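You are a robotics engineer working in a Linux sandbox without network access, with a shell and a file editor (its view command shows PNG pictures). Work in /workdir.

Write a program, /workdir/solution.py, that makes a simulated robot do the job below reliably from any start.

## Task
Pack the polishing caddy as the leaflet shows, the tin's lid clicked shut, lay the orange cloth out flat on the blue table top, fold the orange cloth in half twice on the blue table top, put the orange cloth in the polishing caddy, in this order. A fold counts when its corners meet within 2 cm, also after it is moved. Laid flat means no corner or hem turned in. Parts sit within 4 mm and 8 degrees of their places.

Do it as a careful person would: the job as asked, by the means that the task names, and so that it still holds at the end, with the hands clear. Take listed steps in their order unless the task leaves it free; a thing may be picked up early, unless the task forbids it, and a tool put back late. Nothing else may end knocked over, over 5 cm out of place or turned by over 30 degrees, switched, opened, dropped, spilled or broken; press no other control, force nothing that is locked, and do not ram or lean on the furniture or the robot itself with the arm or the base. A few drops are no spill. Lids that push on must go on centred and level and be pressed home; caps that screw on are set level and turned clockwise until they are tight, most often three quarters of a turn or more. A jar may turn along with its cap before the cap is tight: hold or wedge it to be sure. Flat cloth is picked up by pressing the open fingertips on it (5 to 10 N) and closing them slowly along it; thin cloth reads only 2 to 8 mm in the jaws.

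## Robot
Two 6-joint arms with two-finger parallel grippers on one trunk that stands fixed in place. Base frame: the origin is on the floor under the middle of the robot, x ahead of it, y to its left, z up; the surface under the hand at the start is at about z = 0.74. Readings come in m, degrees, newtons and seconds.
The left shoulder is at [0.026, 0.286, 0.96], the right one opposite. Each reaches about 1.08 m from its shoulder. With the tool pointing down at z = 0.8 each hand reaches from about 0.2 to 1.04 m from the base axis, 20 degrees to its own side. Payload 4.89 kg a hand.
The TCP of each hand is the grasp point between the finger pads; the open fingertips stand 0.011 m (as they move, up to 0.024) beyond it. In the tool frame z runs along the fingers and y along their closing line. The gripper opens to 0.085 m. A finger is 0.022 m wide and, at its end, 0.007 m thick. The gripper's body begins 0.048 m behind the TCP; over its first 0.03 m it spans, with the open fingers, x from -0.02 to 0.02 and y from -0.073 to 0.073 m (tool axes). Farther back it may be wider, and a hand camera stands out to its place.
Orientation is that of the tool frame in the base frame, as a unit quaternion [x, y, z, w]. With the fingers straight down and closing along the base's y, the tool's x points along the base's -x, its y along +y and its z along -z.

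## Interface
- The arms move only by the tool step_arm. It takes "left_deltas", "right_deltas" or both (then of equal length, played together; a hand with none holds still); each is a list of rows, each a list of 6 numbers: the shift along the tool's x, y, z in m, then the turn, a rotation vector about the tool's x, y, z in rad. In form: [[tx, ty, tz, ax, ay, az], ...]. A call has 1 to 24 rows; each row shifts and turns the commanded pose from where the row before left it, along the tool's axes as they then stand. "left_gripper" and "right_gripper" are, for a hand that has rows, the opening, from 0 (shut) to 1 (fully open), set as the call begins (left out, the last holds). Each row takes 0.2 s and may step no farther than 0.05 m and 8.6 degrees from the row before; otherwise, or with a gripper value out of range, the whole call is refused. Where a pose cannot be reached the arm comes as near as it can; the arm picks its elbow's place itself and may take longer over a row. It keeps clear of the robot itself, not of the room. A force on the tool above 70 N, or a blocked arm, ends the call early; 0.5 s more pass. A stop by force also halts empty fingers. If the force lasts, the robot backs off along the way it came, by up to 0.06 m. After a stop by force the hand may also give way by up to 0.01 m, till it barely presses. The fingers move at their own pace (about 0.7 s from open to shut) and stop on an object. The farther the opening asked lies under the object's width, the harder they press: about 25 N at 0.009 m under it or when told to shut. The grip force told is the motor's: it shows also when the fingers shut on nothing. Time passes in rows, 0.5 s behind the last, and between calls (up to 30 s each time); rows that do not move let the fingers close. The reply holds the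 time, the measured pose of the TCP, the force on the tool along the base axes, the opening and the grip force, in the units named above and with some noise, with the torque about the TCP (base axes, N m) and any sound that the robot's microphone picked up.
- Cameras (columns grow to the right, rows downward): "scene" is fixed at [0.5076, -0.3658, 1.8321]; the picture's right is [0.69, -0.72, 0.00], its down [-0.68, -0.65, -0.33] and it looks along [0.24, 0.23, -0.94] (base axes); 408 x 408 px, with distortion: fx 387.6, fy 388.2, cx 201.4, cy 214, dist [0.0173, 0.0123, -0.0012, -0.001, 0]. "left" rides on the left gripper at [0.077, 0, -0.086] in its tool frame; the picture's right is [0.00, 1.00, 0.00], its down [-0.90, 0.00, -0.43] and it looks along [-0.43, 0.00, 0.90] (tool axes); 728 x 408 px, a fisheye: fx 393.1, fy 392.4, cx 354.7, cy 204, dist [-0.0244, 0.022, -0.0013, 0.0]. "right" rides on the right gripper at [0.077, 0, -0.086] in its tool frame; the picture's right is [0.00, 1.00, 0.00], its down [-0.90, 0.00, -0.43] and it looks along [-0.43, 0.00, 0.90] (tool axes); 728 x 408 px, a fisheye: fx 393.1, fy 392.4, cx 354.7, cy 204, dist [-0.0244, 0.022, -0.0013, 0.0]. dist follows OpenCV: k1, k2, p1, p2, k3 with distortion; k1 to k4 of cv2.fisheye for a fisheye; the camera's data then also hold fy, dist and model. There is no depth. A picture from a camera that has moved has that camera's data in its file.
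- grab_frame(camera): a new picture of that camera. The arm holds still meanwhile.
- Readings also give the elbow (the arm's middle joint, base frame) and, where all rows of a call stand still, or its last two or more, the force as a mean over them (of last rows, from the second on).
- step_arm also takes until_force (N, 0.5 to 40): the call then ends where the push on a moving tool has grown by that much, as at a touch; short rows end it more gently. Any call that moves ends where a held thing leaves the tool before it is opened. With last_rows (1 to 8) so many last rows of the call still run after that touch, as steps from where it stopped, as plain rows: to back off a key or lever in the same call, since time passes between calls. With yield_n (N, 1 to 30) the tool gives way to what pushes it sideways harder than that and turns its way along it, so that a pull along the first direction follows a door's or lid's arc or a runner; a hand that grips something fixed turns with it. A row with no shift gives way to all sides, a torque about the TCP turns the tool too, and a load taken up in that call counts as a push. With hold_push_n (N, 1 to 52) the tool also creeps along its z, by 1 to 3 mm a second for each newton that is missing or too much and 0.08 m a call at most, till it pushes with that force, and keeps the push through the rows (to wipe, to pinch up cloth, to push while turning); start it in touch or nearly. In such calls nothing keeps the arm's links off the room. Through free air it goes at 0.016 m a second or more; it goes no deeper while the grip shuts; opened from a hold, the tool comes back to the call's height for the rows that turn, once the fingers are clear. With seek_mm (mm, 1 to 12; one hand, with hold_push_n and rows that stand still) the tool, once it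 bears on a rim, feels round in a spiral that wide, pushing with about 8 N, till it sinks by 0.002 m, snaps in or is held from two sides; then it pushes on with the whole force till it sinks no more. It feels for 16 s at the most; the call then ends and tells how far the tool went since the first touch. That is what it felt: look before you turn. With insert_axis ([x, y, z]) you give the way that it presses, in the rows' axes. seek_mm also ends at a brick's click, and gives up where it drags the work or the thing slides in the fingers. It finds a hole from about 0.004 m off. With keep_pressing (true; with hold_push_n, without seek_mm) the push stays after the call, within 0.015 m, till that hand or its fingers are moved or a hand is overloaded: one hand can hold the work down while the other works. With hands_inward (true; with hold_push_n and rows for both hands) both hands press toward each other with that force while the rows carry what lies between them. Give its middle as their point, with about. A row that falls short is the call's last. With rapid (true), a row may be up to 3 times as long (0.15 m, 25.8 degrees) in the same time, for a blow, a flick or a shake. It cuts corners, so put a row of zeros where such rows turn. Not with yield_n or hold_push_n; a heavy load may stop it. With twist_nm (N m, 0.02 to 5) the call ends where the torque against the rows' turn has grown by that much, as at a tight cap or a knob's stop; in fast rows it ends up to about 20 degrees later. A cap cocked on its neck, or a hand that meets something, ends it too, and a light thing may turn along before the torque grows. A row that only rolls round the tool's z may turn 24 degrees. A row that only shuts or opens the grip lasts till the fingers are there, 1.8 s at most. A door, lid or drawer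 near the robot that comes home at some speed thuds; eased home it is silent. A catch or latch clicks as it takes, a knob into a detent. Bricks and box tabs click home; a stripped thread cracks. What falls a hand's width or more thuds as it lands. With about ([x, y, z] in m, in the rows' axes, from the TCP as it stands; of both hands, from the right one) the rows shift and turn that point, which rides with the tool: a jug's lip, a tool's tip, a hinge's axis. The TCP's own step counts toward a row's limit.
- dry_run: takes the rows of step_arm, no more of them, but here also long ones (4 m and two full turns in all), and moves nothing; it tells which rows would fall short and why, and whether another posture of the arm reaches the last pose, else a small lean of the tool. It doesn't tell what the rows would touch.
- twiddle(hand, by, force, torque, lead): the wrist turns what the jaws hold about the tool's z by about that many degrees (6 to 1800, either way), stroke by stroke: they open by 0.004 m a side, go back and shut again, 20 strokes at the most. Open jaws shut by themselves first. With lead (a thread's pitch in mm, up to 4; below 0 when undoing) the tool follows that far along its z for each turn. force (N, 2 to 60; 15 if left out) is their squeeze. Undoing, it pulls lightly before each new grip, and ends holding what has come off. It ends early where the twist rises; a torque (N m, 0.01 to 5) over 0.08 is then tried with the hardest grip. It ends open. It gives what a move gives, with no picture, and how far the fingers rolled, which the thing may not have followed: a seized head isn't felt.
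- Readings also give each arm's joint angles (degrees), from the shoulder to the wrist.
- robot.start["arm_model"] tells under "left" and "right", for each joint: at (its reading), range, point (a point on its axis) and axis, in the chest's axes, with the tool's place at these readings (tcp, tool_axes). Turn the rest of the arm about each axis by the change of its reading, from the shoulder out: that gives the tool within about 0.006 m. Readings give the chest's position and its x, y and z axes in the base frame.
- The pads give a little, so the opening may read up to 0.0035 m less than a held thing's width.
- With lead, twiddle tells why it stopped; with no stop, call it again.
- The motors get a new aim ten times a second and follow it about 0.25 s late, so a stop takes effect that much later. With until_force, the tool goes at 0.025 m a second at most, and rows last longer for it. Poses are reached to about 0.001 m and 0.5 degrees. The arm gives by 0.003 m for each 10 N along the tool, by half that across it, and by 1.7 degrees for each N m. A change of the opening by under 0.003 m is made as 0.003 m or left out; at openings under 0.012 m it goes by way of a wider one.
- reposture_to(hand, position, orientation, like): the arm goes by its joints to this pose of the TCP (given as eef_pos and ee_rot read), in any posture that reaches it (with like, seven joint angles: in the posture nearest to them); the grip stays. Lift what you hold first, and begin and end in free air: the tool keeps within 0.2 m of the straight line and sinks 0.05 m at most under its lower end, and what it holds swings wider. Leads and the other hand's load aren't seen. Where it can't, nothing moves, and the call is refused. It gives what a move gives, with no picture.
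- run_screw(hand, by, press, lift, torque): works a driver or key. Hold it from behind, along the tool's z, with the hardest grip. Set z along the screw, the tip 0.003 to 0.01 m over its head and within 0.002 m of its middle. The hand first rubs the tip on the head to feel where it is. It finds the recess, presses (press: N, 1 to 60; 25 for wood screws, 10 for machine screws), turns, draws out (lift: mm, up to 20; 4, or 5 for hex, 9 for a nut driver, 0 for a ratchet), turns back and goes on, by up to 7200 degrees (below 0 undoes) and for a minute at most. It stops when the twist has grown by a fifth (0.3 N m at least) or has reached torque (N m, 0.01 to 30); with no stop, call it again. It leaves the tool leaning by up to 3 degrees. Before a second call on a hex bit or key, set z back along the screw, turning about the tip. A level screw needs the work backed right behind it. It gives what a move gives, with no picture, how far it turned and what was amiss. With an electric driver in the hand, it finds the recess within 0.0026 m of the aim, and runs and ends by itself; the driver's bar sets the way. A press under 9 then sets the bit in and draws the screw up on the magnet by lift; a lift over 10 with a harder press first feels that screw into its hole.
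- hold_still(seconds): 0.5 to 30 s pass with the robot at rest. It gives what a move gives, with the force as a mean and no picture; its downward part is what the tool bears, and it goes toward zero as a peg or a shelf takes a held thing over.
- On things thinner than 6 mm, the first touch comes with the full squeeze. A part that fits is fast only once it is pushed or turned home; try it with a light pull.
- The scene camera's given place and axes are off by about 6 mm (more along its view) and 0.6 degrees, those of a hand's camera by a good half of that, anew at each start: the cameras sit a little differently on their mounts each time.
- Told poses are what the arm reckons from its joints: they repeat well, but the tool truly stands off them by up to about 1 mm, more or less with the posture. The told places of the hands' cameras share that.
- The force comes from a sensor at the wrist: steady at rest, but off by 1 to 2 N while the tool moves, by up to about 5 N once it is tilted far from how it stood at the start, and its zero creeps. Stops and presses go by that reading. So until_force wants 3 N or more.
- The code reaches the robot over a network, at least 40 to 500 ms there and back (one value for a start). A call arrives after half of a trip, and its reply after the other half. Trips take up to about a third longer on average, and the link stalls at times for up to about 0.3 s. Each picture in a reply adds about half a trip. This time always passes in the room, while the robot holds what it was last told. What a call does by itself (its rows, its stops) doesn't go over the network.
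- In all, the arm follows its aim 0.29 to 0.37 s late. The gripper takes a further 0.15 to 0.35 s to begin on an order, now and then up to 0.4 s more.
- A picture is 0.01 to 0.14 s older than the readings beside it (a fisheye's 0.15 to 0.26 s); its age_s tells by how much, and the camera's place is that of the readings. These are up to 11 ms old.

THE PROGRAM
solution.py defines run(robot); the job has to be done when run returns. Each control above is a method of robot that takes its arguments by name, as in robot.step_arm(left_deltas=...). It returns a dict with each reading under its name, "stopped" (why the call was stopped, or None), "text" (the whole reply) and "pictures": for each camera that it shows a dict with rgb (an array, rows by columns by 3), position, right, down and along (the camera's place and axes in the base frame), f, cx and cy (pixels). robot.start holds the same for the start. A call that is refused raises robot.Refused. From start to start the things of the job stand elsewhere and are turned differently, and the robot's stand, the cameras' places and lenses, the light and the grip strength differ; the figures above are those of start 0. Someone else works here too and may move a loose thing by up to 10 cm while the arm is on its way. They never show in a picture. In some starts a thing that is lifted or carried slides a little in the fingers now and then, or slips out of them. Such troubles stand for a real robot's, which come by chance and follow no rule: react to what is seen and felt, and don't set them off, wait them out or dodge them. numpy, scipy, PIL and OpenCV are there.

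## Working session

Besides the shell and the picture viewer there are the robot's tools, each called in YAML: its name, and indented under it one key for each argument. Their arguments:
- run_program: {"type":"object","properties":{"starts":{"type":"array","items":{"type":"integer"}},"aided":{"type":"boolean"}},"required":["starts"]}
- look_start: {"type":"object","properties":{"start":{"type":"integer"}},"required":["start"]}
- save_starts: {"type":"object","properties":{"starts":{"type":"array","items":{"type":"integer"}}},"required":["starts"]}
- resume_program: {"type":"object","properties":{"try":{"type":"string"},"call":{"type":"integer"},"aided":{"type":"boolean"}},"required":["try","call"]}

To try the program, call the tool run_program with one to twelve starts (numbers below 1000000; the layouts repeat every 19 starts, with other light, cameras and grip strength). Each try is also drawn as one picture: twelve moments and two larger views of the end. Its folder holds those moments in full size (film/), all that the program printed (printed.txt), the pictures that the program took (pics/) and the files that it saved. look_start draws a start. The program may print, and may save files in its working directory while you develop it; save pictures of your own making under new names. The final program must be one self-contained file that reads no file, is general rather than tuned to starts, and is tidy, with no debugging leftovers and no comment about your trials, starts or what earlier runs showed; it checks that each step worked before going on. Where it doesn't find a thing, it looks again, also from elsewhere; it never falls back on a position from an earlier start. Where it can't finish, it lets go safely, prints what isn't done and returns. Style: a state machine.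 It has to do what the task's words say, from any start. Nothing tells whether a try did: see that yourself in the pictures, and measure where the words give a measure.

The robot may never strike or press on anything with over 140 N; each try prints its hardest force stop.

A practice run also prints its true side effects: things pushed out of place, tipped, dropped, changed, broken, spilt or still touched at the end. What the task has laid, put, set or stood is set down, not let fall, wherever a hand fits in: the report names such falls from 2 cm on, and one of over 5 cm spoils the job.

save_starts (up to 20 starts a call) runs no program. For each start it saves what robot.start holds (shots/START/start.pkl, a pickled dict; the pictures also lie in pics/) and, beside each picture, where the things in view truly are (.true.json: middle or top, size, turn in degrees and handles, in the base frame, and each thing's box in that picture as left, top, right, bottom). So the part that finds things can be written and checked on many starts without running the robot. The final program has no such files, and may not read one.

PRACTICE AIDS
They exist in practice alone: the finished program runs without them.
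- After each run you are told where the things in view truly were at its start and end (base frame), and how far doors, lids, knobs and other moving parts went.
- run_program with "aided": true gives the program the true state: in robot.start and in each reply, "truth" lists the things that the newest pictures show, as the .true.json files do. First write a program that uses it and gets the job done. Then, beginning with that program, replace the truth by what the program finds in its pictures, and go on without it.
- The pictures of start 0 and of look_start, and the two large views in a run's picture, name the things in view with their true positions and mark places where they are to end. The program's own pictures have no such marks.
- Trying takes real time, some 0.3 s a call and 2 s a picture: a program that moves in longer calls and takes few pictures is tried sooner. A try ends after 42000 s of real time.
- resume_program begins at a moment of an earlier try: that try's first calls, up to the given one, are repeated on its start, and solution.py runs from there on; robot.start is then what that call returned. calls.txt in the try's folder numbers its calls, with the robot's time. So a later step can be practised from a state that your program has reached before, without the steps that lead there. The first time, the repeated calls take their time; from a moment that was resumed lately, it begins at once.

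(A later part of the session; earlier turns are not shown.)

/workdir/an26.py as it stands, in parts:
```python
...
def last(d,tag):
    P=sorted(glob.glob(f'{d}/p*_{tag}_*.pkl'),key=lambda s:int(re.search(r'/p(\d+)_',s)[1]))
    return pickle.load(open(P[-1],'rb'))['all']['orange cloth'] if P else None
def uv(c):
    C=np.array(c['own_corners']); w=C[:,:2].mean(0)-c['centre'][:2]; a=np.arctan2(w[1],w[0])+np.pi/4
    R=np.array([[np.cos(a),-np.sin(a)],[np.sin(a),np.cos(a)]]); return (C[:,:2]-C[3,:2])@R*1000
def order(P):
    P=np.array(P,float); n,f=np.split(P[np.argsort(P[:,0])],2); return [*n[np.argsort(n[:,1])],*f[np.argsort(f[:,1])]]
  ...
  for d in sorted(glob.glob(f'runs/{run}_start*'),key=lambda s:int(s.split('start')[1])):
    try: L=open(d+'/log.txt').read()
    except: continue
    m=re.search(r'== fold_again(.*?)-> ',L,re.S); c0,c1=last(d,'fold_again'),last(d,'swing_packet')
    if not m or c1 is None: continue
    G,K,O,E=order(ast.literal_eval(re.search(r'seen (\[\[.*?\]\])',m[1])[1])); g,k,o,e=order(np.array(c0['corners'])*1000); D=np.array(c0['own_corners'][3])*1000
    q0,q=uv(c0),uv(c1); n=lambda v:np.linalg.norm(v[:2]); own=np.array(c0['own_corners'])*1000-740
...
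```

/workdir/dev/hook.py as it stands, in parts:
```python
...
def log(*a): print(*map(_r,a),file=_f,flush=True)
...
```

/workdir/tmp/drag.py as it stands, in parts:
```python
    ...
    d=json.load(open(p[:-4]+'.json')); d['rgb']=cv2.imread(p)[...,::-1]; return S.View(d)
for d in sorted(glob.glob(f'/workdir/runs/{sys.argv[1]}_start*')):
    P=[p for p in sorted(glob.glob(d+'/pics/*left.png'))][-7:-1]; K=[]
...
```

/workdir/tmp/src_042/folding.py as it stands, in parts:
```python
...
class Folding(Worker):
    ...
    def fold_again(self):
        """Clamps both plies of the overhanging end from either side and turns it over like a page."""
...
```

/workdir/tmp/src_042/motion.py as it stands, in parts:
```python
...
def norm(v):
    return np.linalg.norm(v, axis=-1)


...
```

run_program:
  starts: [16,35,54,73,92,111,130,149,168,187,206,225]
  aided: true

```text
start 16: the program ran to its end; ended at 306 s after 137 calls; force stops 0; side effects: none; picture: runs/045_start16/film.png
truly, at the start (base frame, m): polishing caddy middle [0.789, -0.351, 0.755], turned 21.0 degrees; wax tin middle [0.74, 0.288, 0.757], turned -71.0 degrees; polish bottle middle [0.84, 0.263, 0.788], turned -67.0 degrees; tire shine bottle middle [0.956, 0.225, 0.783], turned 150.0 degrees; glass cleaner bottle middle [0.62, 0.373, 0.778], turned 99.0 degrees; wax tin lid middle [0.595, 0.231, 0.746], turned -145.0 degrees; orange cloth middle [0.658, 0.021, 0.743], its own corners [[0.52, 0.133, 0.741], [0.546, -0.173, 0.747], [0.639, 0.113, 0.742], [0.827, 0.153, 0.741]], 64% lying open; blue table top top [0.86, -0.02, 0.74], turned -90.0 degrees; polishing caddy top [0.801, -0.383, 0.744], turned 21.0 degrees
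truly, at the end (base frame, m): polishing caddy middle [0.789, -0.351, 0.755], turned 21.0 degrees; wax tin middle [0.74, 0.553, 0.757], turned -66.0 degrees; polish bottle middle [0.839, 0.546, 0.788], turned -65.0 degrees; tire shine bottle middle [0.956, 0.225, 0.783], turned 150.0 degrees; glass cleaner bottle middle [0.635, 0.558, 0.778], turned 58.0 degrees; wax tin lid middle [0.595, 0.551, 0.746], turned -152.0 degrees; orange cloth middle [0.8, -0.385, 0.749], its own corners [[0.705, -0.343, 0.75], [0.703, -0.343, 0.749], [0.697, -0.344, 0.747], [0.7, -0.344, 0.745]], 28% lying open; blue table top top [0.86, -0.02, 0.74], turned -90.0 degrees; polishing caddy top [0.801, -0.383, 0.744], turned 21.0 degrees; caddy leaflet middle [1.102, -0.24, 0.873], turned -102.0 degrees

start 35: the program ran to its end; ended at 311 s after 137 calls; force stops 0; side effects: none; picture: runs/045_start35/film.png
truly, at the start (base frame, m): polishing caddy middle [0.789, -0.351, 0.755], turned 21.0 degrees; wax tin middle [0.74, 0.288, 0.757], turned -71.0 degrees; polish bottle middle [0.84, 0.263, 0.788], turned -67.0 degrees; tire shine bottle middle [0.956, 0.225, 0.783], turned 150.0 degrees; glass cleaner bottle middle [0.62, 0.373, 0.778], turned 99.0 degrees; wax tin lid middle [0.595, 0.231, 0.746], turned -145.0 degrees; orange cloth middle [0.658, 0.021, 0.743], its own corners [[0.52, 0.133, 0.741], [0.546, -0.173, 0.747], [0.639, 0.113, 0.742], [0.827, 0.153, 0.741]], 64% lying open; blue table top top [0.86, -0.02, 0.74], turned -90.0 degrees; polishing caddy top [0.801, -0.383, 0.744], turned 21.0 degrees
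truly, at the end (base frame, m): polishing caddy middle [0.789, -0.351, 0.755], turned 21.0 degrees; tire shine bottle middle [0.956, 0.225, 0.783], turned 150.0 degrees; orange cloth middle [0.8, -0.389, 0.748], its own corners [[0.71, -0.326, 0.749], [0.695, -0.338, 0.747], [0.713, -0.335, 0.746], [0.717, -0.337, 0.745]], 28% lying open; blue table top top [0.86, -0.02, 0.74], turned -90.0 degrees; polishing caddy top [0.801, -0.383, 0.744], turned 21.0 degrees; caddy leaflet middle [1.102, -0.24, 0.873], turned -102.0 degrees

start 54: the program ran to its end; ended at 289 s after 137 calls; force stops 0; side effects: none; picture: runs/045_start54/film.png
truly, at the start (base frame, m): polishing caddy middle [0.788, -0.352, 0.755], turned 21.0 degrees; wax tin middle [0.74, 0.288, 0.757], turned -71.0 degrees; polish bottle middle [0.84, 0.262, 0.788], turned -67.0 degrees; tire shine bottle middle [0.957, 0.225, 0.783], turned 150.0 degrees; glass cleaner bottle middle [0.621, 0.373, 0.778], turned 99.0 degrees; wax tin lid middle [0.595, 0.231, 0.746], turned -145.0 degrees; orange cloth middle [0.658, 0.02, 0.743], its own corners [[0.52, 0.133, 0.741], [0.546, -0.174, 0.747], [0.639, 0.113, 0.742], [0.828, 0.153, 0.741]], 64% lying open; blue table top top [0.86, -0.02, 0.74], turned -90.0 degrees; polishing caddy top [0.801, -0.383, 0.744], turned 21.0 degrees
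truly, at the end (base frame, m): polishing caddy middle [0.788, -0.352, 0.755], turned 21.0 degrees; wax tin middle [0.74, 0.554, 0.757], turned -63.0 degrees; polish bottle middle [0.839, 0.546, 0.788], turned -66.0 degrees; tire shine bottle middle [0.957, 0.225, 0.783], turned 150.0 degrees; orange cloth middle [0.799, -0.384, 0.748], its own corners [[0.702, -0.341, 0.75], [0.697, -0.347, 0.748], [0.698, -0.345, 0.747], [0.702, -0.346, 0.745]], 27% lying open; blue table top top [0.86, -0.02, 0.74], turned -90.0 degrees; polishing caddy top [0.801, -0.383, 0.744], turned 21.0 degrees; caddy leaflet middle [1.102, -0.241, 0.873], turned -102.0 degrees

start 73: the program ran to its end; ended at 261 s after 137 calls; force stops 0; side effects: none; picture: runs/045_start73/film.png
truly, at the start (base frame, m): polishing caddy middle [0.788, -0.352, 0.755], turned 21.0 degrees; wax tin middle [0.74, 0.288, 0.757], turned -71.0 degrees; polish bottle middle [0.84, 0.262, 0.788], turned -67.0 degrees; tire shine bottle middle [0.957, 0.225, 0.783], turned 150.0 degrees; glass cleaner bottle middle [0.621, 0.373, 0.778], turned 99.0 degrees; wax tin lid middle [0.595, 0.231, 0.746], turned -145.0 degrees; orange cloth middle [0.658, 0.02, 0.743], its own corners [[0.52, 0.133, 0.741], [0.546, -0.174, 0.747], [0.639, 0.113, 0.742], [0.828, 0.153, 0.741]], 64% lying open; blue table top top [0.86, -0.02, 0.74], turned -90.0 degrees; polishing caddy top [0.801, -0.383, 0.744], turned 21.0 degrees
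truly, at the end (base frame, m): polishing caddy middle [0.788, -0.352, 0.755], turned 21.0 degrees; polish bottle middle [0.839, 0.548, 0.788], turned -65.0 degrees; tire shine bottle middle [0.957, 0.225, 0.783], turned 150.0 degrees; orange cloth middle [0.798, -0.386, 0.748], its own corners [[0.702, -0.345, 0.75], [0.697, -0.346, 0.748], [0.697, -0.347, 0.747], [0.7, -0.348, 0.745]], 27% lying open; blue table top top [0.86, -0.02, 0.74], turned -90.0 degrees; polishing caddy top [0.801, -0.383, 0.744], turned 21.0 degrees; caddy leaflet middle [1.102, -0.241, 0.873], turned -102.0 degrees

start 92: the program ran to its end; ended at 298 s after 137 calls; force stops 0; side effects: none; picture: runs/045_start92/film.png
truly, at the start (base frame, m): polishing caddy middle [0.789, -0.351, 0.755], turned 21.0 degrees; wax tin middle [0.74, 0.288, 0.757], turned -71.0 degrees; polish bottle middle [0.84, 0.263, 0.788], turned -67.0 degrees; tire shine bottle middle [0.956, 0.225, 0.783], turned 150.0 degrees; glass cleaner bottle middle [0.62, 0.373, 0.778], turned 99.0 degrees; wax tin lid middle [0.595, 0.231, 0.746], turned -145.0 degrees; orange cloth middle [0.658, 0.021, 0.743], its own corners [[0.52, 0.133, 0.741], [0.546, -0.173, 0.747], [0.639, 0.113, 0.742], [0.827, 0.153, 0.741]], 64% lying open; blue table top top [0.86, -0.02, 0.74], turned -90.0 degrees; polishing caddy top [0.801, -0.383, 0.744], turned 21.0 degrees
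truly, at the end (base frame, m): polishing caddy middle [0.789, -0.351, 0.755], turned 21.0 degrees; wax tin middle [0.741, 0.556, 0.757], turned -62.0 degrees; polish bottle middle [0.84, 0.546, 0.788], turned -65.0 degrees; tire shine bottle middle [0.956, 0.225, 0.783], turned 150.0 degrees; wax tin lid middle [0.596, 0.556, 0.746], turned -155.0 degrees; orange cloth middle [0.795, -0.381, 0.748], its own corners [[0.702, -0.331, 0.75], [0.695, -0.338, 0.749], [0.697, -0.333, 0.747], [0.7, -0.334, 0.745]], 27% lying open; blue table top top [0.86, -0.02, 0.74], turned -90.0 degrees; polishing caddy top [0.801, -0.383, 0.744], turned 21.0 degrees; caddy leaflet middle [1.102, -0.24, 0.873], turned -102.0 degrees

start 111: the program ran to its end; ended at 269 s after 137 calls; force stops 0; side effects: none; picture: runs/045_start111/film.png
truly, at the start (base frame, m): polishing caddy middle [0.789, -0.351, 0.755], turned 21.0 degrees; wax tin middle [0.74, 0.288, 0.757], turned -71.0 degrees; polish bottle middle [0.84, 0.263, 0.788], turned -67.0 degrees; tire shine bottle middle [0.956, 0.225, 0.783], turned 150.0 degrees; glass cleaner bottle middle [0.62, 0.373, 0.778], turned 99.0 degrees; wax tin lid middle [0.595, 0.231, 0.746], turned -145.0 degrees; orange cloth middle [0.658, 0.021, 0.743], its own corners [[0.52, 0.133, 0.741], [0.546, -0.173, 0.747], [0.639, 0.113, 0.742], [0.827, 0.153, 0.741]], 64% lying open; blue table top top [0.86, -0.02, 0.74], turned -90.0 degrees; polishing caddy top [0.801, -0.383, 0.744], turned 21.0 degrees
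truly, at the end (base frame, m): polishing caddy middle [0.788, -0.351, 0.755], turned 21.0 degrees; wax tin middle [0.74, 0.554, 0.757], turned -64.0 degrees; polish bottle middle [0.84, 0.547, 0.788], turned -66.0 degrees; tire shine bottle middle [0.956, 0.225, 0.783], turned 150.0 degrees; orange cloth middle [0.798, -0.378, 0.749], its own corners [[0.699, -0.338, 0.75], [0.695, -0.344, 0.75], [0.697, -0.335, 0.747], [0.701, -0.336, 0.745]], 28% lying open; blue table top top [0.86, -0.02, 0.74], turned -90.0 degrees; polishing caddy top [0.801, -0.383, 0.744], turned 21.0 degrees; caddy leaflet middle [1.102, -0.24, 0.873], turned -102.0 degrees

start 130: the program ran to its end; ended at 311 s after 137 calls; force stops 0; side effects: none; picture: runs/045_start130/film.png
truly, at the start (base frame, m): polishing caddy middle [0.788, -0.352, 0.755], turned 21.0 degrees; wax tin middle [0.74, 0.288, 0.757], turned -71.0 degrees; polish bottle middle [0.84, 0.262, 0.788], turned -67.0 degrees; tire shine bottle middle [0.957, 0.225, 0.783], turned 150.0 degrees; glass cleaner bottle middle [0.621, 0.373, 0.778], turned 99.0 degrees; wax tin lid middle [0.595, 0.231, 0.746], turned -145.0 degrees; orange cloth middle [0.658, 0.02, 0.743], its own corners [[0.52, 0.133, 0.741], [0.546, -0.174, 0.747], [0.639, 0.113, 0.742], [0.828, 0.153, 0.741]], 64% lying open; blue table top top [0.86, -0.02, 0.74], turned -90.0 degrees; polishing caddy top [0.801, -0.383, 0.744], turned 21.0 degrees
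truly, at the end (base frame, m): polishing caddy middle [0.788, -0.352, 0.755], turned 21.0 degrees; tire shine bottle middle [0.957, 0.225, 0.783], turned 150.0 degrees; orange cloth middle [0.801, -0.382, 0.748], its own corners [[0.705, -0.338, 0.75], [0.7, -0.342, 0.749], [0.699, -0.344, 0.747], [0.703, -0.346, 0.745]], 28% lying open; blue table top top [0.86, -0.02, 0.74], turned -90.0 degrees; polishing caddy top [0.801, -0.383, 0.744], turned 21.0 degrees; caddy leaflet middle [1.102, -0.241, 0.873], turned -102.0 degrees

start 149: the program ran to its end; ended at 260 s after 137 calls; force stops 0; side effects: none; picture: runs/045_start149/film.png
truly, at the start (base frame, m): polishing caddy middle [0.788, -0.352, 0.755], turned 21.0 degrees; wax tin middle [0.74, 0.288, 0.757], turned -71.0 degrees; polish bottle middle [0.84, 0.262, 0.788], turned -67.0 degrees; tire shine bottle middle [0.957, 0.225, 0.783], turned 150.0 degrees; glass cleaner bottle middle [0.621, 0.373, 0.778], turned 99.0 degrees; wax tin lid middle [0.595, 0.231, 0.746], turned -145.0 degrees; orange cloth middle [0.658, 0.02, 0.743], its own corners [[0.52, 0.133, 0.741], [0.546, -0.174, 0.747], [0.639, 0.113, 0.742], [0.828, 0.153, 0.741]], 64% lying open; blue table top top [0.86, -0.02, 0.74], turned -90.0 degrees; polishing caddy top [0.801, -0.383, 0.744], turned 21.0 degrees
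truly, at the end (base frame, m): polishing caddy middle [0.788, -0.352, 0.755], turned 21.0 degrees; wax tin middle [0.74, 0.556, 0.757], turned -65.0 degrees; polish bottle middle [0.84, 0.548, 0.788], turned -69.0 degrees; tire shine bottle middle [0.957, 0.225, 0.783], turned 150.0 degrees; glass cleaner bottle middle [0.634, 0.561, 0.778], turned 59.0 degrees; wax tin lid middle [0.594, 0.554, 0.746], turned -151.0 degrees; orange cloth middle [0.801, -0.382, 0.748], its own corners [[0.705, -0.335, 0.75], [0.7, -0.341, 0.749], [0.704, -0.339, 0.747], [0.705, -0.34, 0.745]], 27% lying open; blue table top top [0.86, -0.02, 0.74], turned -90.0 degrees; polishing caddy top [0.801, -0.383, 0.744], turned 21.0 degrees; caddy leaflet middle [1.102, -0.241, 0.873], turned -102.0 degrees

start 168: the program ran to its end; ended at 308 s after 137 calls; force stops 0; side effects: none; picture: runs/045_start168/film.png
truly, at the start (base frame, m): polishing caddy middle [0.788, -0.352, 0.755], turned 21.0 degrees; wax tin middle [0.74, 0.288, 0.757], turned -71.0 degrees; polish bottle middle [0.84, 0.262, 0.788], turned -67.0 degrees; tire shine bottle middle [0.957, 0.225, 0.783], turned 150.0 degrees; glass cleaner bottle middle [0.621, 0.373, 0.778], turned 99.0 degrees; wax tin lid middle [0.595, 0.231, 0.746], turned -145.0 degrees; orange cloth middle [0.658, 0.02, 0.743], its own corners [[0.52, 0.133, 0.741], [0.546, -0.174, 0.747], [0.639, 0.113, 0.742], [0.828, 0.153, 0.741]], 64% lying open; blue table top top [0.86, -0.02, 0.74], turned -90.0 degrees; polishing caddy top [0.801, -0.383, 0.744], turned 21.0 degrees
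truly, at the end (base frame, m): polishing caddy middle [0.788, -0.352, 0.755], turned 21.0 degrees; wax tin middle [0.74, 0.554, 0.757], turned -83.0 degrees; polish bottle middle [0.839, 0.547, 0.788], turned -66.0 degrees; tire shine bottle middle [0.957, 0.225, 0.783], turned 150.0 degrees; wax tin lid middle [0.595, 0.551, 0.746], turned -150.0 degrees; orange cloth middle [0.799, -0.382, 0.748], its own corners [[0.702, -0.341, 0.75], [0.699, -0.348, 0.749], [0.696, -0.341, 0.747], [0.699, -0.341, 0.745]], 28% lying open; blue table top top [0.86, -0.02, 0.74], turned -90.0 degrees; polishing caddy top [0.801, -0.383, 0.744], turned 21.0 degrees; caddy leaflet middle [1.102, -0.241, 0.873], turned -102.0 degrees

start 187: the program ran to its end; ended at 284 s after 137 calls; force stops 0; side effects: none; picture: runs/045_start187/film.png
truly, at the start (base frame, m): polishing caddy middle [0.788, -0.352, 0.755], turned 21.0 degrees; wax tin middle [0.74, 0.288, 0.757], turned -71.0 degrees; polish bottle middle [0.84, 0.262, 0.788], turned -67.0 degrees; tire shine bottle middle [0.957, 0.225, 0.783], turned 150.0 degrees; glass cleaner bottle middle [0.621, 0.373, 0.778], turned 99.0 degrees; wax tin lid middle [0.595, 0.231, 0.746], turned -145.0 degrees; orange cloth middle [0.658, 0.02, 0.743], its own corners [[0.52, 0.133, 0.741], [0.546, -0.174, 0.747], [0.639, 0.113, 0.742], [0.828, 0.153, 0.741]], 64% lying open; blue table top top [0.86, -0.02, 0.74], turned -90.0 degrees; polishing caddy top [0.801, -0.383, 0.744], turned 21.0 degrees
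truly, at the end (base frame, m): polishing caddy middle [0.788, -0.352, 0.755], turned 21.0 degrees; tire shine bottle middle [0.957, 0.225, 0.783], turned 150.0 degrees; orange cloth middle [0.804, -0.384, 0.748], its own corners [[0.708, -0.352, 0.751], [0.705, -0.358, 0.749], [0.699, -0.344, 0.749], [0.703, -0.345, 0.747]], 29% lying open; blue table top top [0.86, -0.02, 0.74], turned -90.0 degrees; polishing caddy top [0.801, -0.383, 0.744], turned 21.0 degrees; caddy leaflet middle [1.102, -0.241, 0.873], turned -102.0 degrees

start 206: the program ran to its end; ended at 293 s after 126 calls; force stops 0; side effects: none; picture: runs/045_start206/film.png
truly, at the start (base frame, m): polishing caddy middle [0.789, -0.351, 0.755], turned 21.0 degrees; wax tin middle [0.74, 0.288, 0.757], turned -71.0 degrees; polish bottle middle [0.84, 0.263, 0.788], turned -67.0 degrees; tire shine bottle middle [0.956, 0.225, 0.783], turned 150.0 degrees; glass cleaner bottle middle [0.62, 0.373, 0.778], turned 99.0 degrees; wax tin lid middle [0.595, 0.231, 0.746], turned -145.0 degrees; orange cloth middle [0.658, 0.021, 0.743], its own corners [[0.52, 0.133, 0.741], [0.546, -0.173, 0.747], [0.639, 0.113, 0.742], [0.827, 0.153, 0.741]], 64% lying open; blue table top top [0.86, -0.02, 0.74], turned -90.0 degrees; polishing caddy top [0.801, -0.383, 0.744], turned 21.0 degrees
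truly, at the end (base frame, m): polishing caddy middle [0.789, -0.351, 0.755], turned 21.0 degrees; tire shine bottle middle [0.956, 0.225, 0.783], turned 150.0 degrees; orange cloth middle [0.796, -0.385, 0.749], its own corners [[0.703, -0.333, 0.75], [0.693, -0.337, 0.749], [0.705, -0.336, 0.747], [0.706, -0.338, 0.745]], 27% lying open; blue table top top [0.86, -0.02, 0.74], turned -90.0 degrees; polishing caddy top [0.801, -0.383, 0.744], turned 21.0 degrees; caddy leaflet middle [1.102, -0.24, 0.873], turned -102.0 degrees

start 225: the program ran to its end; ended at 258 s after 137 calls; force stops 0; side effects: none; picture: runs/045_start225/film.png
truly, at the start (base frame, m): polishing caddy middle [0.788, -0.352, 0.755], turned 21.0 degrees; wax tin middle [0.74, 0.288, 0.757], turned -71.0 degrees; polish bottle middle [0.84, 0.262, 0.788], turned -67.0 degrees; tire shine bottle middle [0.957, 0.225, 0.783], turned 150.0 degrees; glass cleaner bottle middle [0.621, 0.373, 0.778], turned 99.0 degrees; wax tin lid middle [0.595, 0.231, 0.746], turned -145.0 degrees; orange cloth middle [0.658, 0.02, 0.743], its own corners [[0.52, 0.133, 0.741], [0.546, -0.174, 0.747], [0.639, 0.113, 0.742], [0.828, 0.153, 0.741]], 64% lying open; blue table top top [0.86, -0.02, 0.74], turned -90.0 degrees; polishing caddy top [0.801, -0.383, 0.744], turned 21.0 degrees
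truly, at the end (base frame, m): polishing caddy middle [0.788, -0.352, 0.755], turned 21.0 degrees; wax tin middle [0.74, 0.556, 0.757], turned -80.0 degrees; polish bottle middle [0.84, 0.551, 0.788], turned -65.0 degrees; tire shine bottle middle [0.957, 0.225, 0.783], turned 150.0 degrees; glass cleaner bottle middle [0.635, 0.558, 0.778], turned 72.0 degrees; wax tin lid middle [0.595, 0.554, 0.746], turned -153.0 degrees; orange cloth middle [0.797, -0.382, 0.748], its own corners [[0.699, -0.341, 0.75], [0.694, -0.344, 0.747], [0.699, -0.337, 0.747], [0.702, -0.338, 0.745]], 28% lying open; blue table top top [0.86, -0.02, 0.74], turned -90.0 degrees; polishing caddy top [0.801, -0.383, 0.744], turned 21.0 degrees; caddy leaflet middle [1.102, -0.241, 0.873], turned -102.0 degrees
```

```bash
cd /workdir; cat > an27.py <<'EOF'
"""run 045: offsets through fold 2, the crease roll, the swing and the lay"""
import sys,re,glob,ast,numpy as np,pickle
exec(open('an26.py').read().split('rows=[]')[0])
for d in sorted(glob.glob(f'runs/{sys.argv[1]}_start*'),key=lambda s:int(s.split('start')[1])):
    L=open(d+'/log.txt').read(); V=re.search(r'^VAR (.*)',L,re.M)[1]; out=[]
    m=re.search(r'== fold_again(.*?)-> ',L,re.S); G,K,O,E=order(ast.literal_eval(re.search(r'seen (\[\[.*?\]\])',m[1])[1]))
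    for tag in ('fold_again','rolled','swing_packet','end'):
        c=last(d,tag)
        if c is None: out.append(' '*34); continue
        q=uv(c); C=np.array(c['own_corners']); gap=1000*max(np.linalg.norm(a-b) for a in C for b in C); s=f"{tag[:4]} A{q[0,0]:+3.0f},{q[0,1]:+3.0f} B{q[1,0]:+3.0f},{q[1,1]:+3.0f} g{gap:3.0f}"
        if tag in('fold_again','rolled'):
            g,k,o,e=order(np.array(c['corners'])*1000); s+=f" Dg{np.linalg.norm((g-C[3]*1000)[:2]):4.0f}/{g[2]-740:2.0f}"
        out.append(s)
    r=re.search(r'ROLLED len (\d+)',L)
    print(d[14:].ljust(4),re.sub(r"[{}' ]",'',V).ljust(26),f"seen {np.linalg.norm(G-O):3.0f}->{r[1] if r else '---'} |",' | '.join(out))
EOF
python3 an27.py 045; python3 an25.py 045 | cut -c1-200; python3 tmp/ov2.py fold_again,rolled,swing_packet,end 045 16 35 54 73
```

```text
16   H:(0.135,0.135),T:R1       seen 156->156 | fold A -3, -6 B -6,-10 g 12 Dg 155/ 7 | roll A -3, -6 B -6,-10 g 12 Dg 155/ 2 | swin A -3, -7 B -6,-10 g 11 | end A -5, +1 B -3, +0 g  9
35   H:(0.135,0.135),T:R2       seen 150->162 | fold A +8,-10 B +5,-15 g 19 Dg 141/ 1 | roll A +5,-16 B+22,-10 g 24 Dg 140/ 1 | swin A +5,-15 B+21, -8 g 23 | end A +4,-12 B+22, -4 g 22
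54   H:(0.135,0.135),T:R3       seen 146->155 | fold A +2, -6 B +1, -9 g 10 Dg 142/19 | roll A +0, -9 B +2, -9 g 10 Dg 152/ 8 | swin A -1, -8 B +4, -7 g  9 | end A -2, -5 B +5, -1 g  8
73   H:(0.135,0.135),T:T2       seen 154->153 | fold A -1, -7 B -4,-12 g 13 Dg 151/14 | roll A -0, -7 B -1,-12 g 13 Dg 152/13 | swin A -0, -7 B +0,-11 g 11 | end A -3, -2 B +2, -3 g  6
92   H:(0.135,0.135),T:R1       seen 153->159 | fold A +4, -1 B +6, -2 g  7 Dg 144/19 | roll A +0, -5 B +6, -2 g  7 Dg 153/ 7 | swin A +1, -6 B +7, -2 g  7 | end A -3, -2 B +6, +2 g 10
111  H:(0.135,0.135),T:R2       seen 156->158 | fold A+10, -2 B +9, -5 g 11 Dg 141/ 4 | roll A +8, -4 B +9, -5 g 11 Dg 147/11 | swin A +6, -5 B +8, -4 g 10 | end A +3, +1 B +9, +5 g 11
130  H:(0.135,0.135),T:R3       seen 153->153 | fold A -4, -8 B -6,-13 g 14 Dg 151/15 | roll A -4, -9 B -4,-12 g 13 Dg 155/ 4 | swin A -5,-10 B -4,-11 g 12 | end A -5, -7 B +1, -5 g 10
149  H:(0.12,0.13),T:R2         seen 153->153 | fold A +8, -5 B +5, -9 g 11 Dg 147/16 | roll A +4, -9 B +5, -9 g 11 Dg 150/ 9 | swin A +3,-10 B +6, -9 g 11 | end A -2, -5 B +5, -1 g  8
168  H:(0.12,0.13),T:R1         seen 151->155 | fold A +3, -2 B +2, -5 g  9 Dg 146/18 | roll A -1, -7 B +2, -5 g  9 Dg 154/ 7 | swin A -1, -7 B +2, -5 g  9 | end A -3, +1 B +3, +6 g  8
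187  H:(0.12,0.13),T:R3         seen 154->154 | fold A +1, +2 B +3, +2 g 12 Dg 152/13 | roll A -1, +1 B +3, +2 g 12 Dg 154/ 6 | swin A -1, -0 B +4, +3 g 13 | end A -1, +8 B +4,+13 g 15
206  H:(0.135,0.135),T:None,short:0.009 seen 141->--- | fold A -2, -9 B -9,-16 g 19 Dg 142/ 1 |                                    | swin A +5, -8 B+14, -7 g 16 | end A +1, -6 B+12, -5 g 14
225  H:(0.12,0.13),T:T2         seen 153->155 | fold A +7, -4 B +8, -6 g 10 Dg 143/16 | roll A +8, -4 B+10, -5 g 11 Dg 143/16 | swin A +7, -3 B+10, -4 g 11 | end A +4, +2 B+10, +3 g 10
045/16   pre  +0, +2,-13  -1, +0, -8 | lift  -3, +6,+19  -2, +4,+22 | 1st  -4,+16,+19  -2,+10,+26 | shut  -5,+10,+15  -3, +4,+19 | drag  +0 | f2 A -3 B -6 | sw A -3 B -6,-10
045/130  pre  +0, -2,-14  -2, +0,-11 | lift  -2, +3,+24  -4, +4,+25 | 1st  -4,+16,+21  -2,+14,+28 | shut  -4, +9,+17  -4, +5,+20 | drag  -1 | f2 A -4 B -6 | sw A -5 B -4,-11
045/73   pre  +0, +2,-17  -3, +1,-13 | lift  -4, +6,+22  -5, +5,+25 | 1st  -6,+17,+20  -4,+15,+29 | shut  -7,+11,+15  -6, +7,+19 | drag  +0 | f2 A -1 B -4 | sw A -0 B +0,-11
045/168  pre  +1, -1,-12  -1, +1, -9 | lift  +0, +4,+24  -1, +6,+26 | 1st  -2,+19,+22  -1,+17,+30 | shut  -3,+10,+16  -2, +6,+20 | drag  -2 | f2 A +3 B +2 | sw A -1 B +2, -5
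045/187  pre  -1, +4,-16  -3, +1,-11 | lift  -5, +8,+20  -5, +6,+24 | 1st  -3,+14, -2  -6,+19,+19 | shut  -3,+14, -1  -5,+13,+14 | drag  -5 | f2 A +1 B +3 | sw A -1 B +4, +3
045/54   pre  +2, +3,-14  -0, +1,-10 | lift  -2, +7,+20  -1, +5,+23 | 1st  -2, +7,+20  -1, +6,+23 | shut  -2, +8,+18  -2, +5,+21 | drag  -1 | f2 A +2 B +1 | sw A -1 B +4, -7
045/149  pre  -3, +4, -9  -5, +4, -5 | lift  -5, +7,+18  -5, +7,+19 | 1st  -6,+16,+17  -5,+12,+22 | shut  -7,+11,+14  -6, +8,+17 | drag  +1 | f2 A +8 B +5 | sw A +3 B +6, -9
045/92   pre  -1, +0,-14  -4, +1,-11 | lift  -5, +4,+21  -5, +6,+23 | 1st  -5,+13,+21  -6,+12,+25 | shut  -8, +8,+16  -8, +6,+19 | drag  +0 | f2 A +4 B +6 | sw A +1 B +7, -2
045/111  pre  -0, +6,-18  -3, +4,-16 | lift  -5, +6,+23  -7, +2,+26 | 1st  -5,+20,+24  -5,+14,+32 | shut  -7,+10,+18  -7, +4,+23 | drag  -1 | f2 A+10 B +9 | sw A +6 B +8, -4
045/225  pre  +2, -0,-16  -2, -0,-11 | lift  -2, +3,+23  -3, +4,+25 | 1st  -3,+14,+22  -3,+13,+28 | shut  -4, +9,+17  -5, +6,+20 | drag  +0 | f2 A +7 B +8 | sw A +7 B+10, -4
045/206  pre  -4, -2,-14  -7, -0,-11 | lift  -7, +2,+22  -8, +5,+26 | 1st  -6, +5,+22  -7, +8,+27 | shut  -7, +5,+20  -9, +4,+22 | drag  +2 | f2 A -2 B -9 | sw A +5 B+14, -7
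045/35   pre  -4, +4,-19  -5, +1,-13 | lift -10, +8,+18  -9, +5,+20 | 1st -12,+16,+13  -9, +8,+21 | shut -12,+14,+12  -9, +6,+18 | drag  +3 | f2 A +8 B +5 | sw A +5 B+21, -8
```

View /workdir/tmp/m.png

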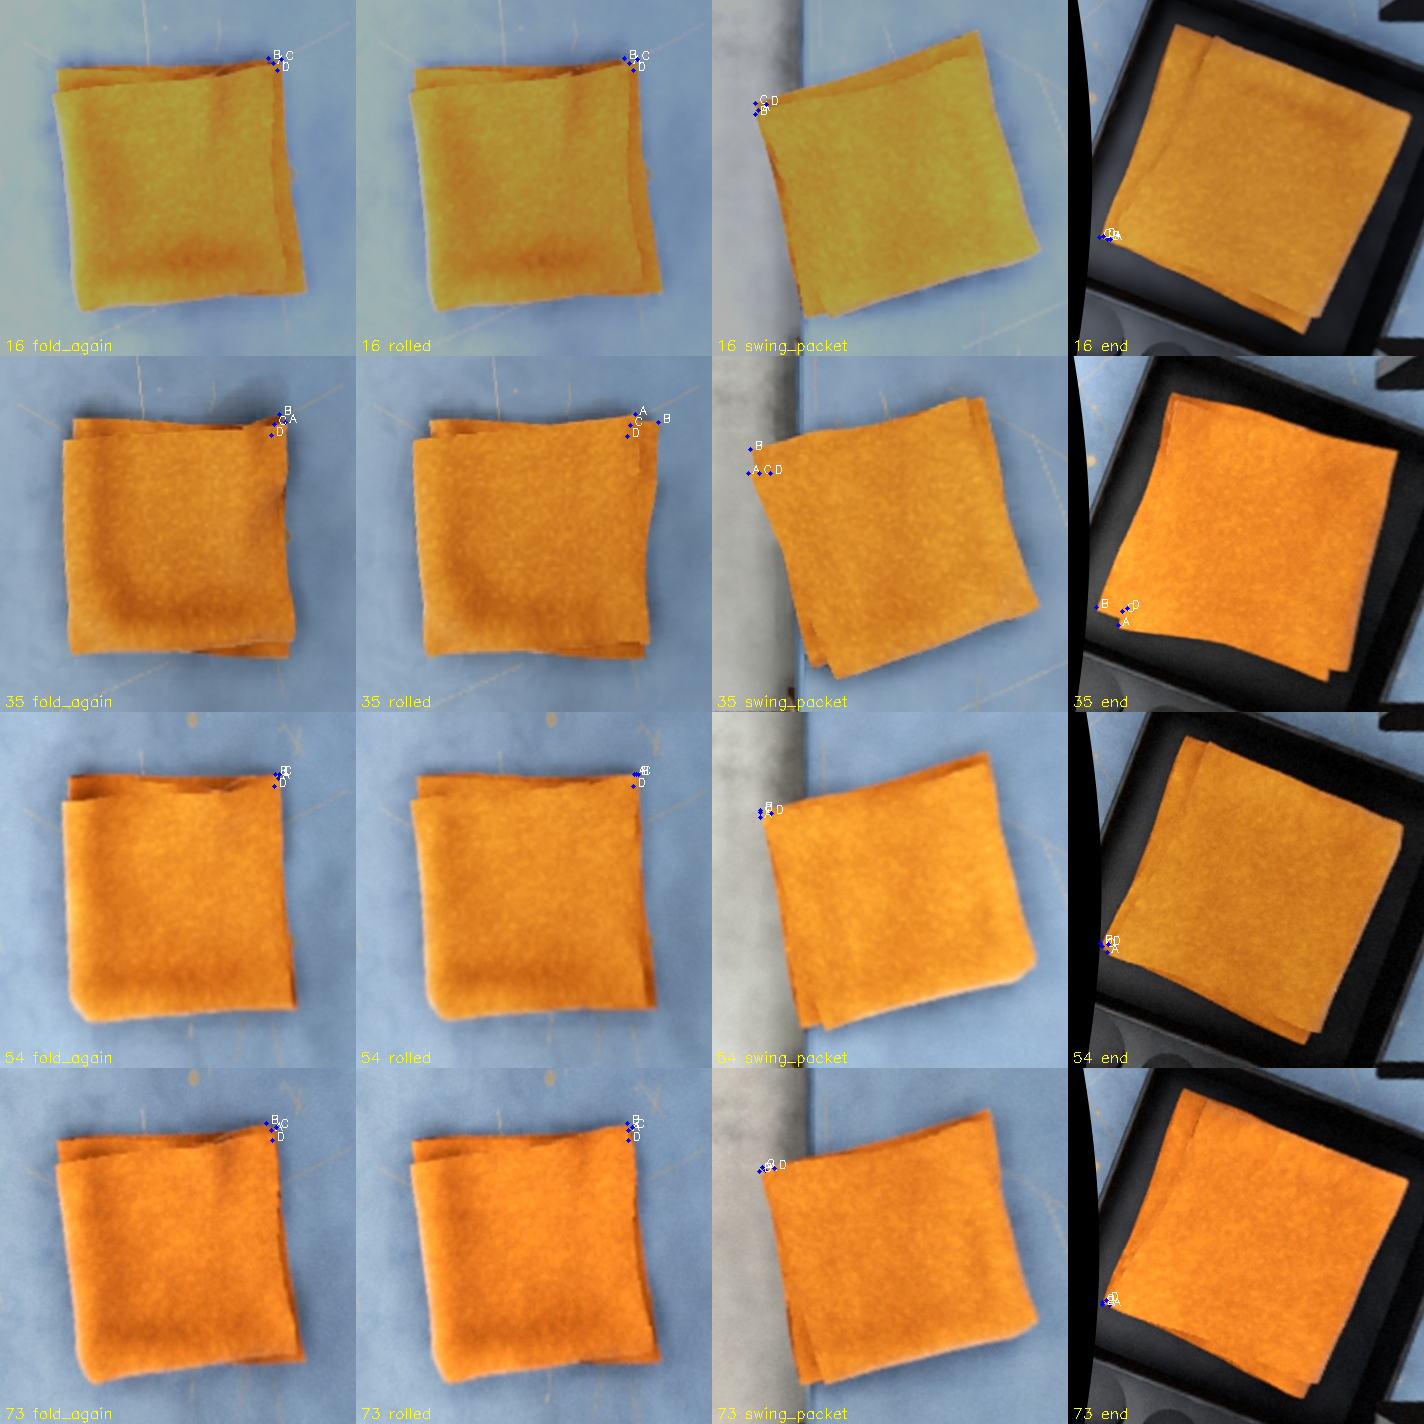

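```bash
cd /workdir; python3 tmp/ov2.py fold_again,end 045 92 111 130 149 168 187 206 225; for r in 041 043 044 045; do for s in 16 35 54 73 92 111 130 149 168 187 206 225; do sed -n '/== pull_strip/,/== fold_again/p' runs/${r}_start$s/log.txt | grep -E "seen|err \[\[" | tail -2 | tr '\n' ' ' | cut -c1-190 | sed "s/^/$r\/$s /"; echo; done; done | sed 's/area.*shape 1//' 
```

```text
041/16    seen [[750, 165], [762, 325], [444, 325], [444, 168]]     err [[-1.0, 3.5], [1.0, 4.0], [2.0, 4.0], [6.0, -0.5]] 

041/35    seen [[764, 327], [459, 325], [450, 166], [749, 163]]     err [[4.5, 3.5], [15.0, 0.0], [10.0, -1.0], [-0.5, 0.0]] 

041/54    seen [[762, 282], [459, 284], [446, 126], [746, 119]]     err [[4.0, 4.0], [16.0, -0.5], [8.5, -3.0], [-1.5, 0.5]] 

041/73    seen [[762, 288], [435, 285], [444, 126], [747, 123]]     err [[4.0, 8.0], [-3.0, 7.0], [7.0, -1.0], [-2.0, 1.0]] 

041/92    seen [[762, 324], [441, 322], [444, 163], [749, 160]]     err [[2.0, 2.5], [1.0, 4.0], [6.0, -2.0], [-3.5, -1.0]] 

041/111    seen [[761, 324], [435, 321], [444, 165], [749, 160]]     err [[3.5, 5.5], [-2.0, 6.5], [7.0, 2.5], [0.5, 1.0]] 

041/130    seen [[765, 325], [443, 324], [447, 165], [747, 162]]     err [[4.0, 6.0], [0.5, 2.5], [9.0, -1.5], [-4.0, 0.5]] 

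041/149    seen [[759, 287], [440, 285], [444, 125], [747, 123]]     err [[2.0, 3.5], [2.5, 4.0], [8.0, -2.5], [-1.0, 0.0]] 

041/168    seen [[444, 126], [749, 122], [765, 284], [440, 285]]     err [[6.0, -1.0], [-1.5, 1.5], [4.0, 4.5], [-1.5, 6.0]] 

041/187    seen [[762, 322], [438, 321], [444, 163], [749, 160]]     err [[2.0, 3.0], [-3.0, 4.5], [6.0, 0.0], [-2.5, 1.0]] 

041/206    seen [[761, 322], [455, 319], [449, 166], [743, 166]]     err [[0.5, 4.0], [12.5, -3.0], [11.5, 0.0], [-13.5, -6.0]] 

041/225    seen [[749, 162], [761, 324], [437, 324], [443, 165]]     err [[0.5, 2.5], [2.5, 4.5], [-1.5, 5.5], [6.5, -0.5]] 

043/16    seen [[444, 166], [744, 162], [761, 325], [441, 321]]     err [[6.0, 1.0], [-7.0, 0.5], [0.5, 5.0], [0.0, 2.5]] 

043/35    seen [[753, 165], [764, 327], [450, 318], [449, 163]]     err [[2.0, 2.5], [2.5, 4.5], [6.0, -4.5], [7.5, -1.0]] 

043/54    seen [[762, 285], [440, 285], [444, 125], [746, 120]]     err [[2.0, 5.0], [-1.5, 6.0], [6.0, -2.5], [-3.5, -1.0]] 

043/73    seen [[765, 287], [438, 285], [444, 123], [747, 122]]     err [[5.0, 7.5], [-2.0, 7.0], [6.0, -2.0], [-4.0, 0.5]] 

043/92    seen [[758, 325], [438, 325], [446, 166], [749, 163]]     err [[-0.5, 2.0], [0.0, 5.0], [8.5, -1.0], [-0.5, 0.0]] 

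043/111    seen [[761, 325], [437, 324], [447, 163], [747, 162]]     err [[3.5, 6.0], [-1.5, 7.5], [10.0, -1.0], [-2.0, 2.5]] 

043/130    seen [[762, 325], [437, 324], [444, 165], [747, 162]]     err [[2.0, 5.0], [-3.5, 5.5], [7.0, -0.5], [-3.0, 0.5]] 

043/149    seen [[761, 287], [437, 282], [444, 123], [749, 123]]     err [[1.5, 3.5], [-2.5, 3.0], [5.0, -2.0], [-2.5, 0.0]] 

043/168    seen [[761, 285], [435, 285], [446, 125], [747, 122]]     err [[1.5, 6.0], [-4.0, 7.0], [8.5, -1.5], [-2.0, 1.5]] 

043/187    seen [[762, 327], [441, 324], [443, 165], [746, 160]]     err [[3.0, 7.5], [2.0, 3.5], [6.5, -1.5], [-3.5, 0.0]] 

043/206    seen [[761, 327], [438, 324], [447, 165], [743, 162]]     err [[1.5, 5.5], [0.0, 2.5], [10.0, -2.5], [-5.5, 0.5]] 

043/225    seen [[761, 327], [437, 324], [443, 165], [749, 162]]     err [[1.5, 7.5], [-2.5, 5.5], [5.5, 0.5], [-2.5, 0.5]] 

044/16    seen [[762, 327], [444, 325], [444, 168], [750, 163]]     err [[0.0, 4.5], [2.0, 4.0], [5.0, 0.5], [-2.0, 1.0]] 

044/35    seen [[761, 324], [440, 324], [444, 165], [747, 159]]     err [[1.5, 5.5], [-0.5, 5.5], [7.0, -1.5], [-2.0, -0.5]] 

044/54    seen [[449, 123], [749, 122], [761, 287], [458, 282]]     err [[7.5, -2.0], [-1.5, 0.5], [0.5, 6.5], [14.5, -1.0]] 

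044/73    seen [[762, 287], [437, 285], [444, 123], [747, 122]]     err [[4.0, 5.5], [-1.5, 5.0], [7.0, -3.0], [-1.0, 0.5]] 

044/92    seen [[761, 325], [438, 324], [447, 165], [749, 162]]     err [[1.5, 4.0], [-1.0, 4.5], [9.0, -1.5], [-2.5, -0.5]] 

044/111    seen [[762, 327], [437, 325], [446, 166], [747, 162]]     err [[4.0, 6.5], [-1.5, 6.0], [8.5, 0.0], [-2.0, 1.5]] 

044/130    seen [[749, 163], [761, 324], [440, 322], [446, 163]]     err [[-0.5, 3.0], [1.5, 4.5], [-0.5, 3.0], [8.5, -1.0]] 

044/149    seen [[764, 287], [443, 285], [444, 125], [747, 122]]     err [[2.5, 4.5], [0.5, 3.0], [5.0, -2.5], [-5.0, -0.5]] 

044/168    seen [[761, 288], [435, 285], [446, 125], [746, 123]]     err [[2.5, 7.0], [-2.0, 7.0], [8.5, -1.5], [-3.5, 1.0]] 

044/187    seen [[761, 324], [443, 325], [446, 166], [746, 160]]     err [[2.5, 4.5], [3.5, 3.0], [9.5, -1.0], [-2.5, 0.0]] 

044/206    seen [[749, 163], [764, 325], [438, 325], [446, 166]]     err [[0.5, 3.0], [4.5, 6.0], [-1.0, 4.0], [9.5, -2.0]] 

044/225    seen [[764, 324], [456, 324], [444, 168], [747, 160]]     err [[2.5, 5.5], [12.0, -0.5], [7.0, -0.5], [-1.0, 1.0]] 

045/16    seen [[759, 325], [441, 322], [444, 166], [747, 162]]     err [[-1.0, 5.0], [1.0, 4.0], [6.0, 0.0], [-3.0, 1.5]] 

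045/35    seen [[761, 324], [440, 325], [444, 166], [746, 160]]     err [[2.5, 3.5], [1.5, 5.0], [7.0, -1.0], [-1.5, 0.0]] 

045/54    seen [[752, 125], [761, 287], [437, 284], [444, 122]]     err [[0.5, 2.5], [2.5, 5.5], [-2.5, 6.5], [6.0, -3.5]] 

045/73    seen [[762, 285], [438, 285], [444, 125], [746, 120]]     err [[4.0, 7.0], [0.0, 6.0], [8.0, -1.5], [-1.5, 1.0]] 

045/92    seen [[761, 325], [456, 322], [446, 166], [749, 162]]     err [[1.5, 4.0], [12.0, -2.0], [8.5, -2.0], [-0.5, -0.5]] 

045/111    seen [[762, 324], [437, 324], [447, 166], [746, 159]]     err [[4.0, 7.5], [-0.5, 6.5], [10.0, 1.0], [-1.5, 1.5]] 

045/130    seen [[761, 324], [440, 324], [446, 165], [746, 159]]     err [[0.5, 7.5], [-0.5, 4.5], [8.5, -1.5], [-2.5, 0.5]] 

045/149    seen [[761, 285], [441, 284], [446, 123], [750, 122]]     err [[-1.5, 3.0], [-1.0, 3.5], [6.5, -3.0], [-2.0, -0.5]] 

045/168    seen [[750, 123], [764, 285], [437, 284], [446, 123]]     err [[0.0, 4.0], [3.5, 6.0], [-2.5, 5.5], [7.5, -2.0]] 

045/187    seen [[762, 327], [437, 325], [447, 165], [746, 162]]     err [[3.0, 6.5], [-2.5, 6.0], [10.0, -1.5], [-4.5, 0.5]] 

045/206    seen [[750, 143], [761, 305], [455, 299], [447, 145]]     err [[1.0, 3.0], [2.5, 5.0], [11.5, -3.0], [10.0, -2.5]] 

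045/225    seen [[759, 325], [453, 319], [446, 163], [749, 162]]     err [[2.0, 4.0], [12.0, 0.0], [8.5, 1.0], [-0.5, 0.5]] 
```

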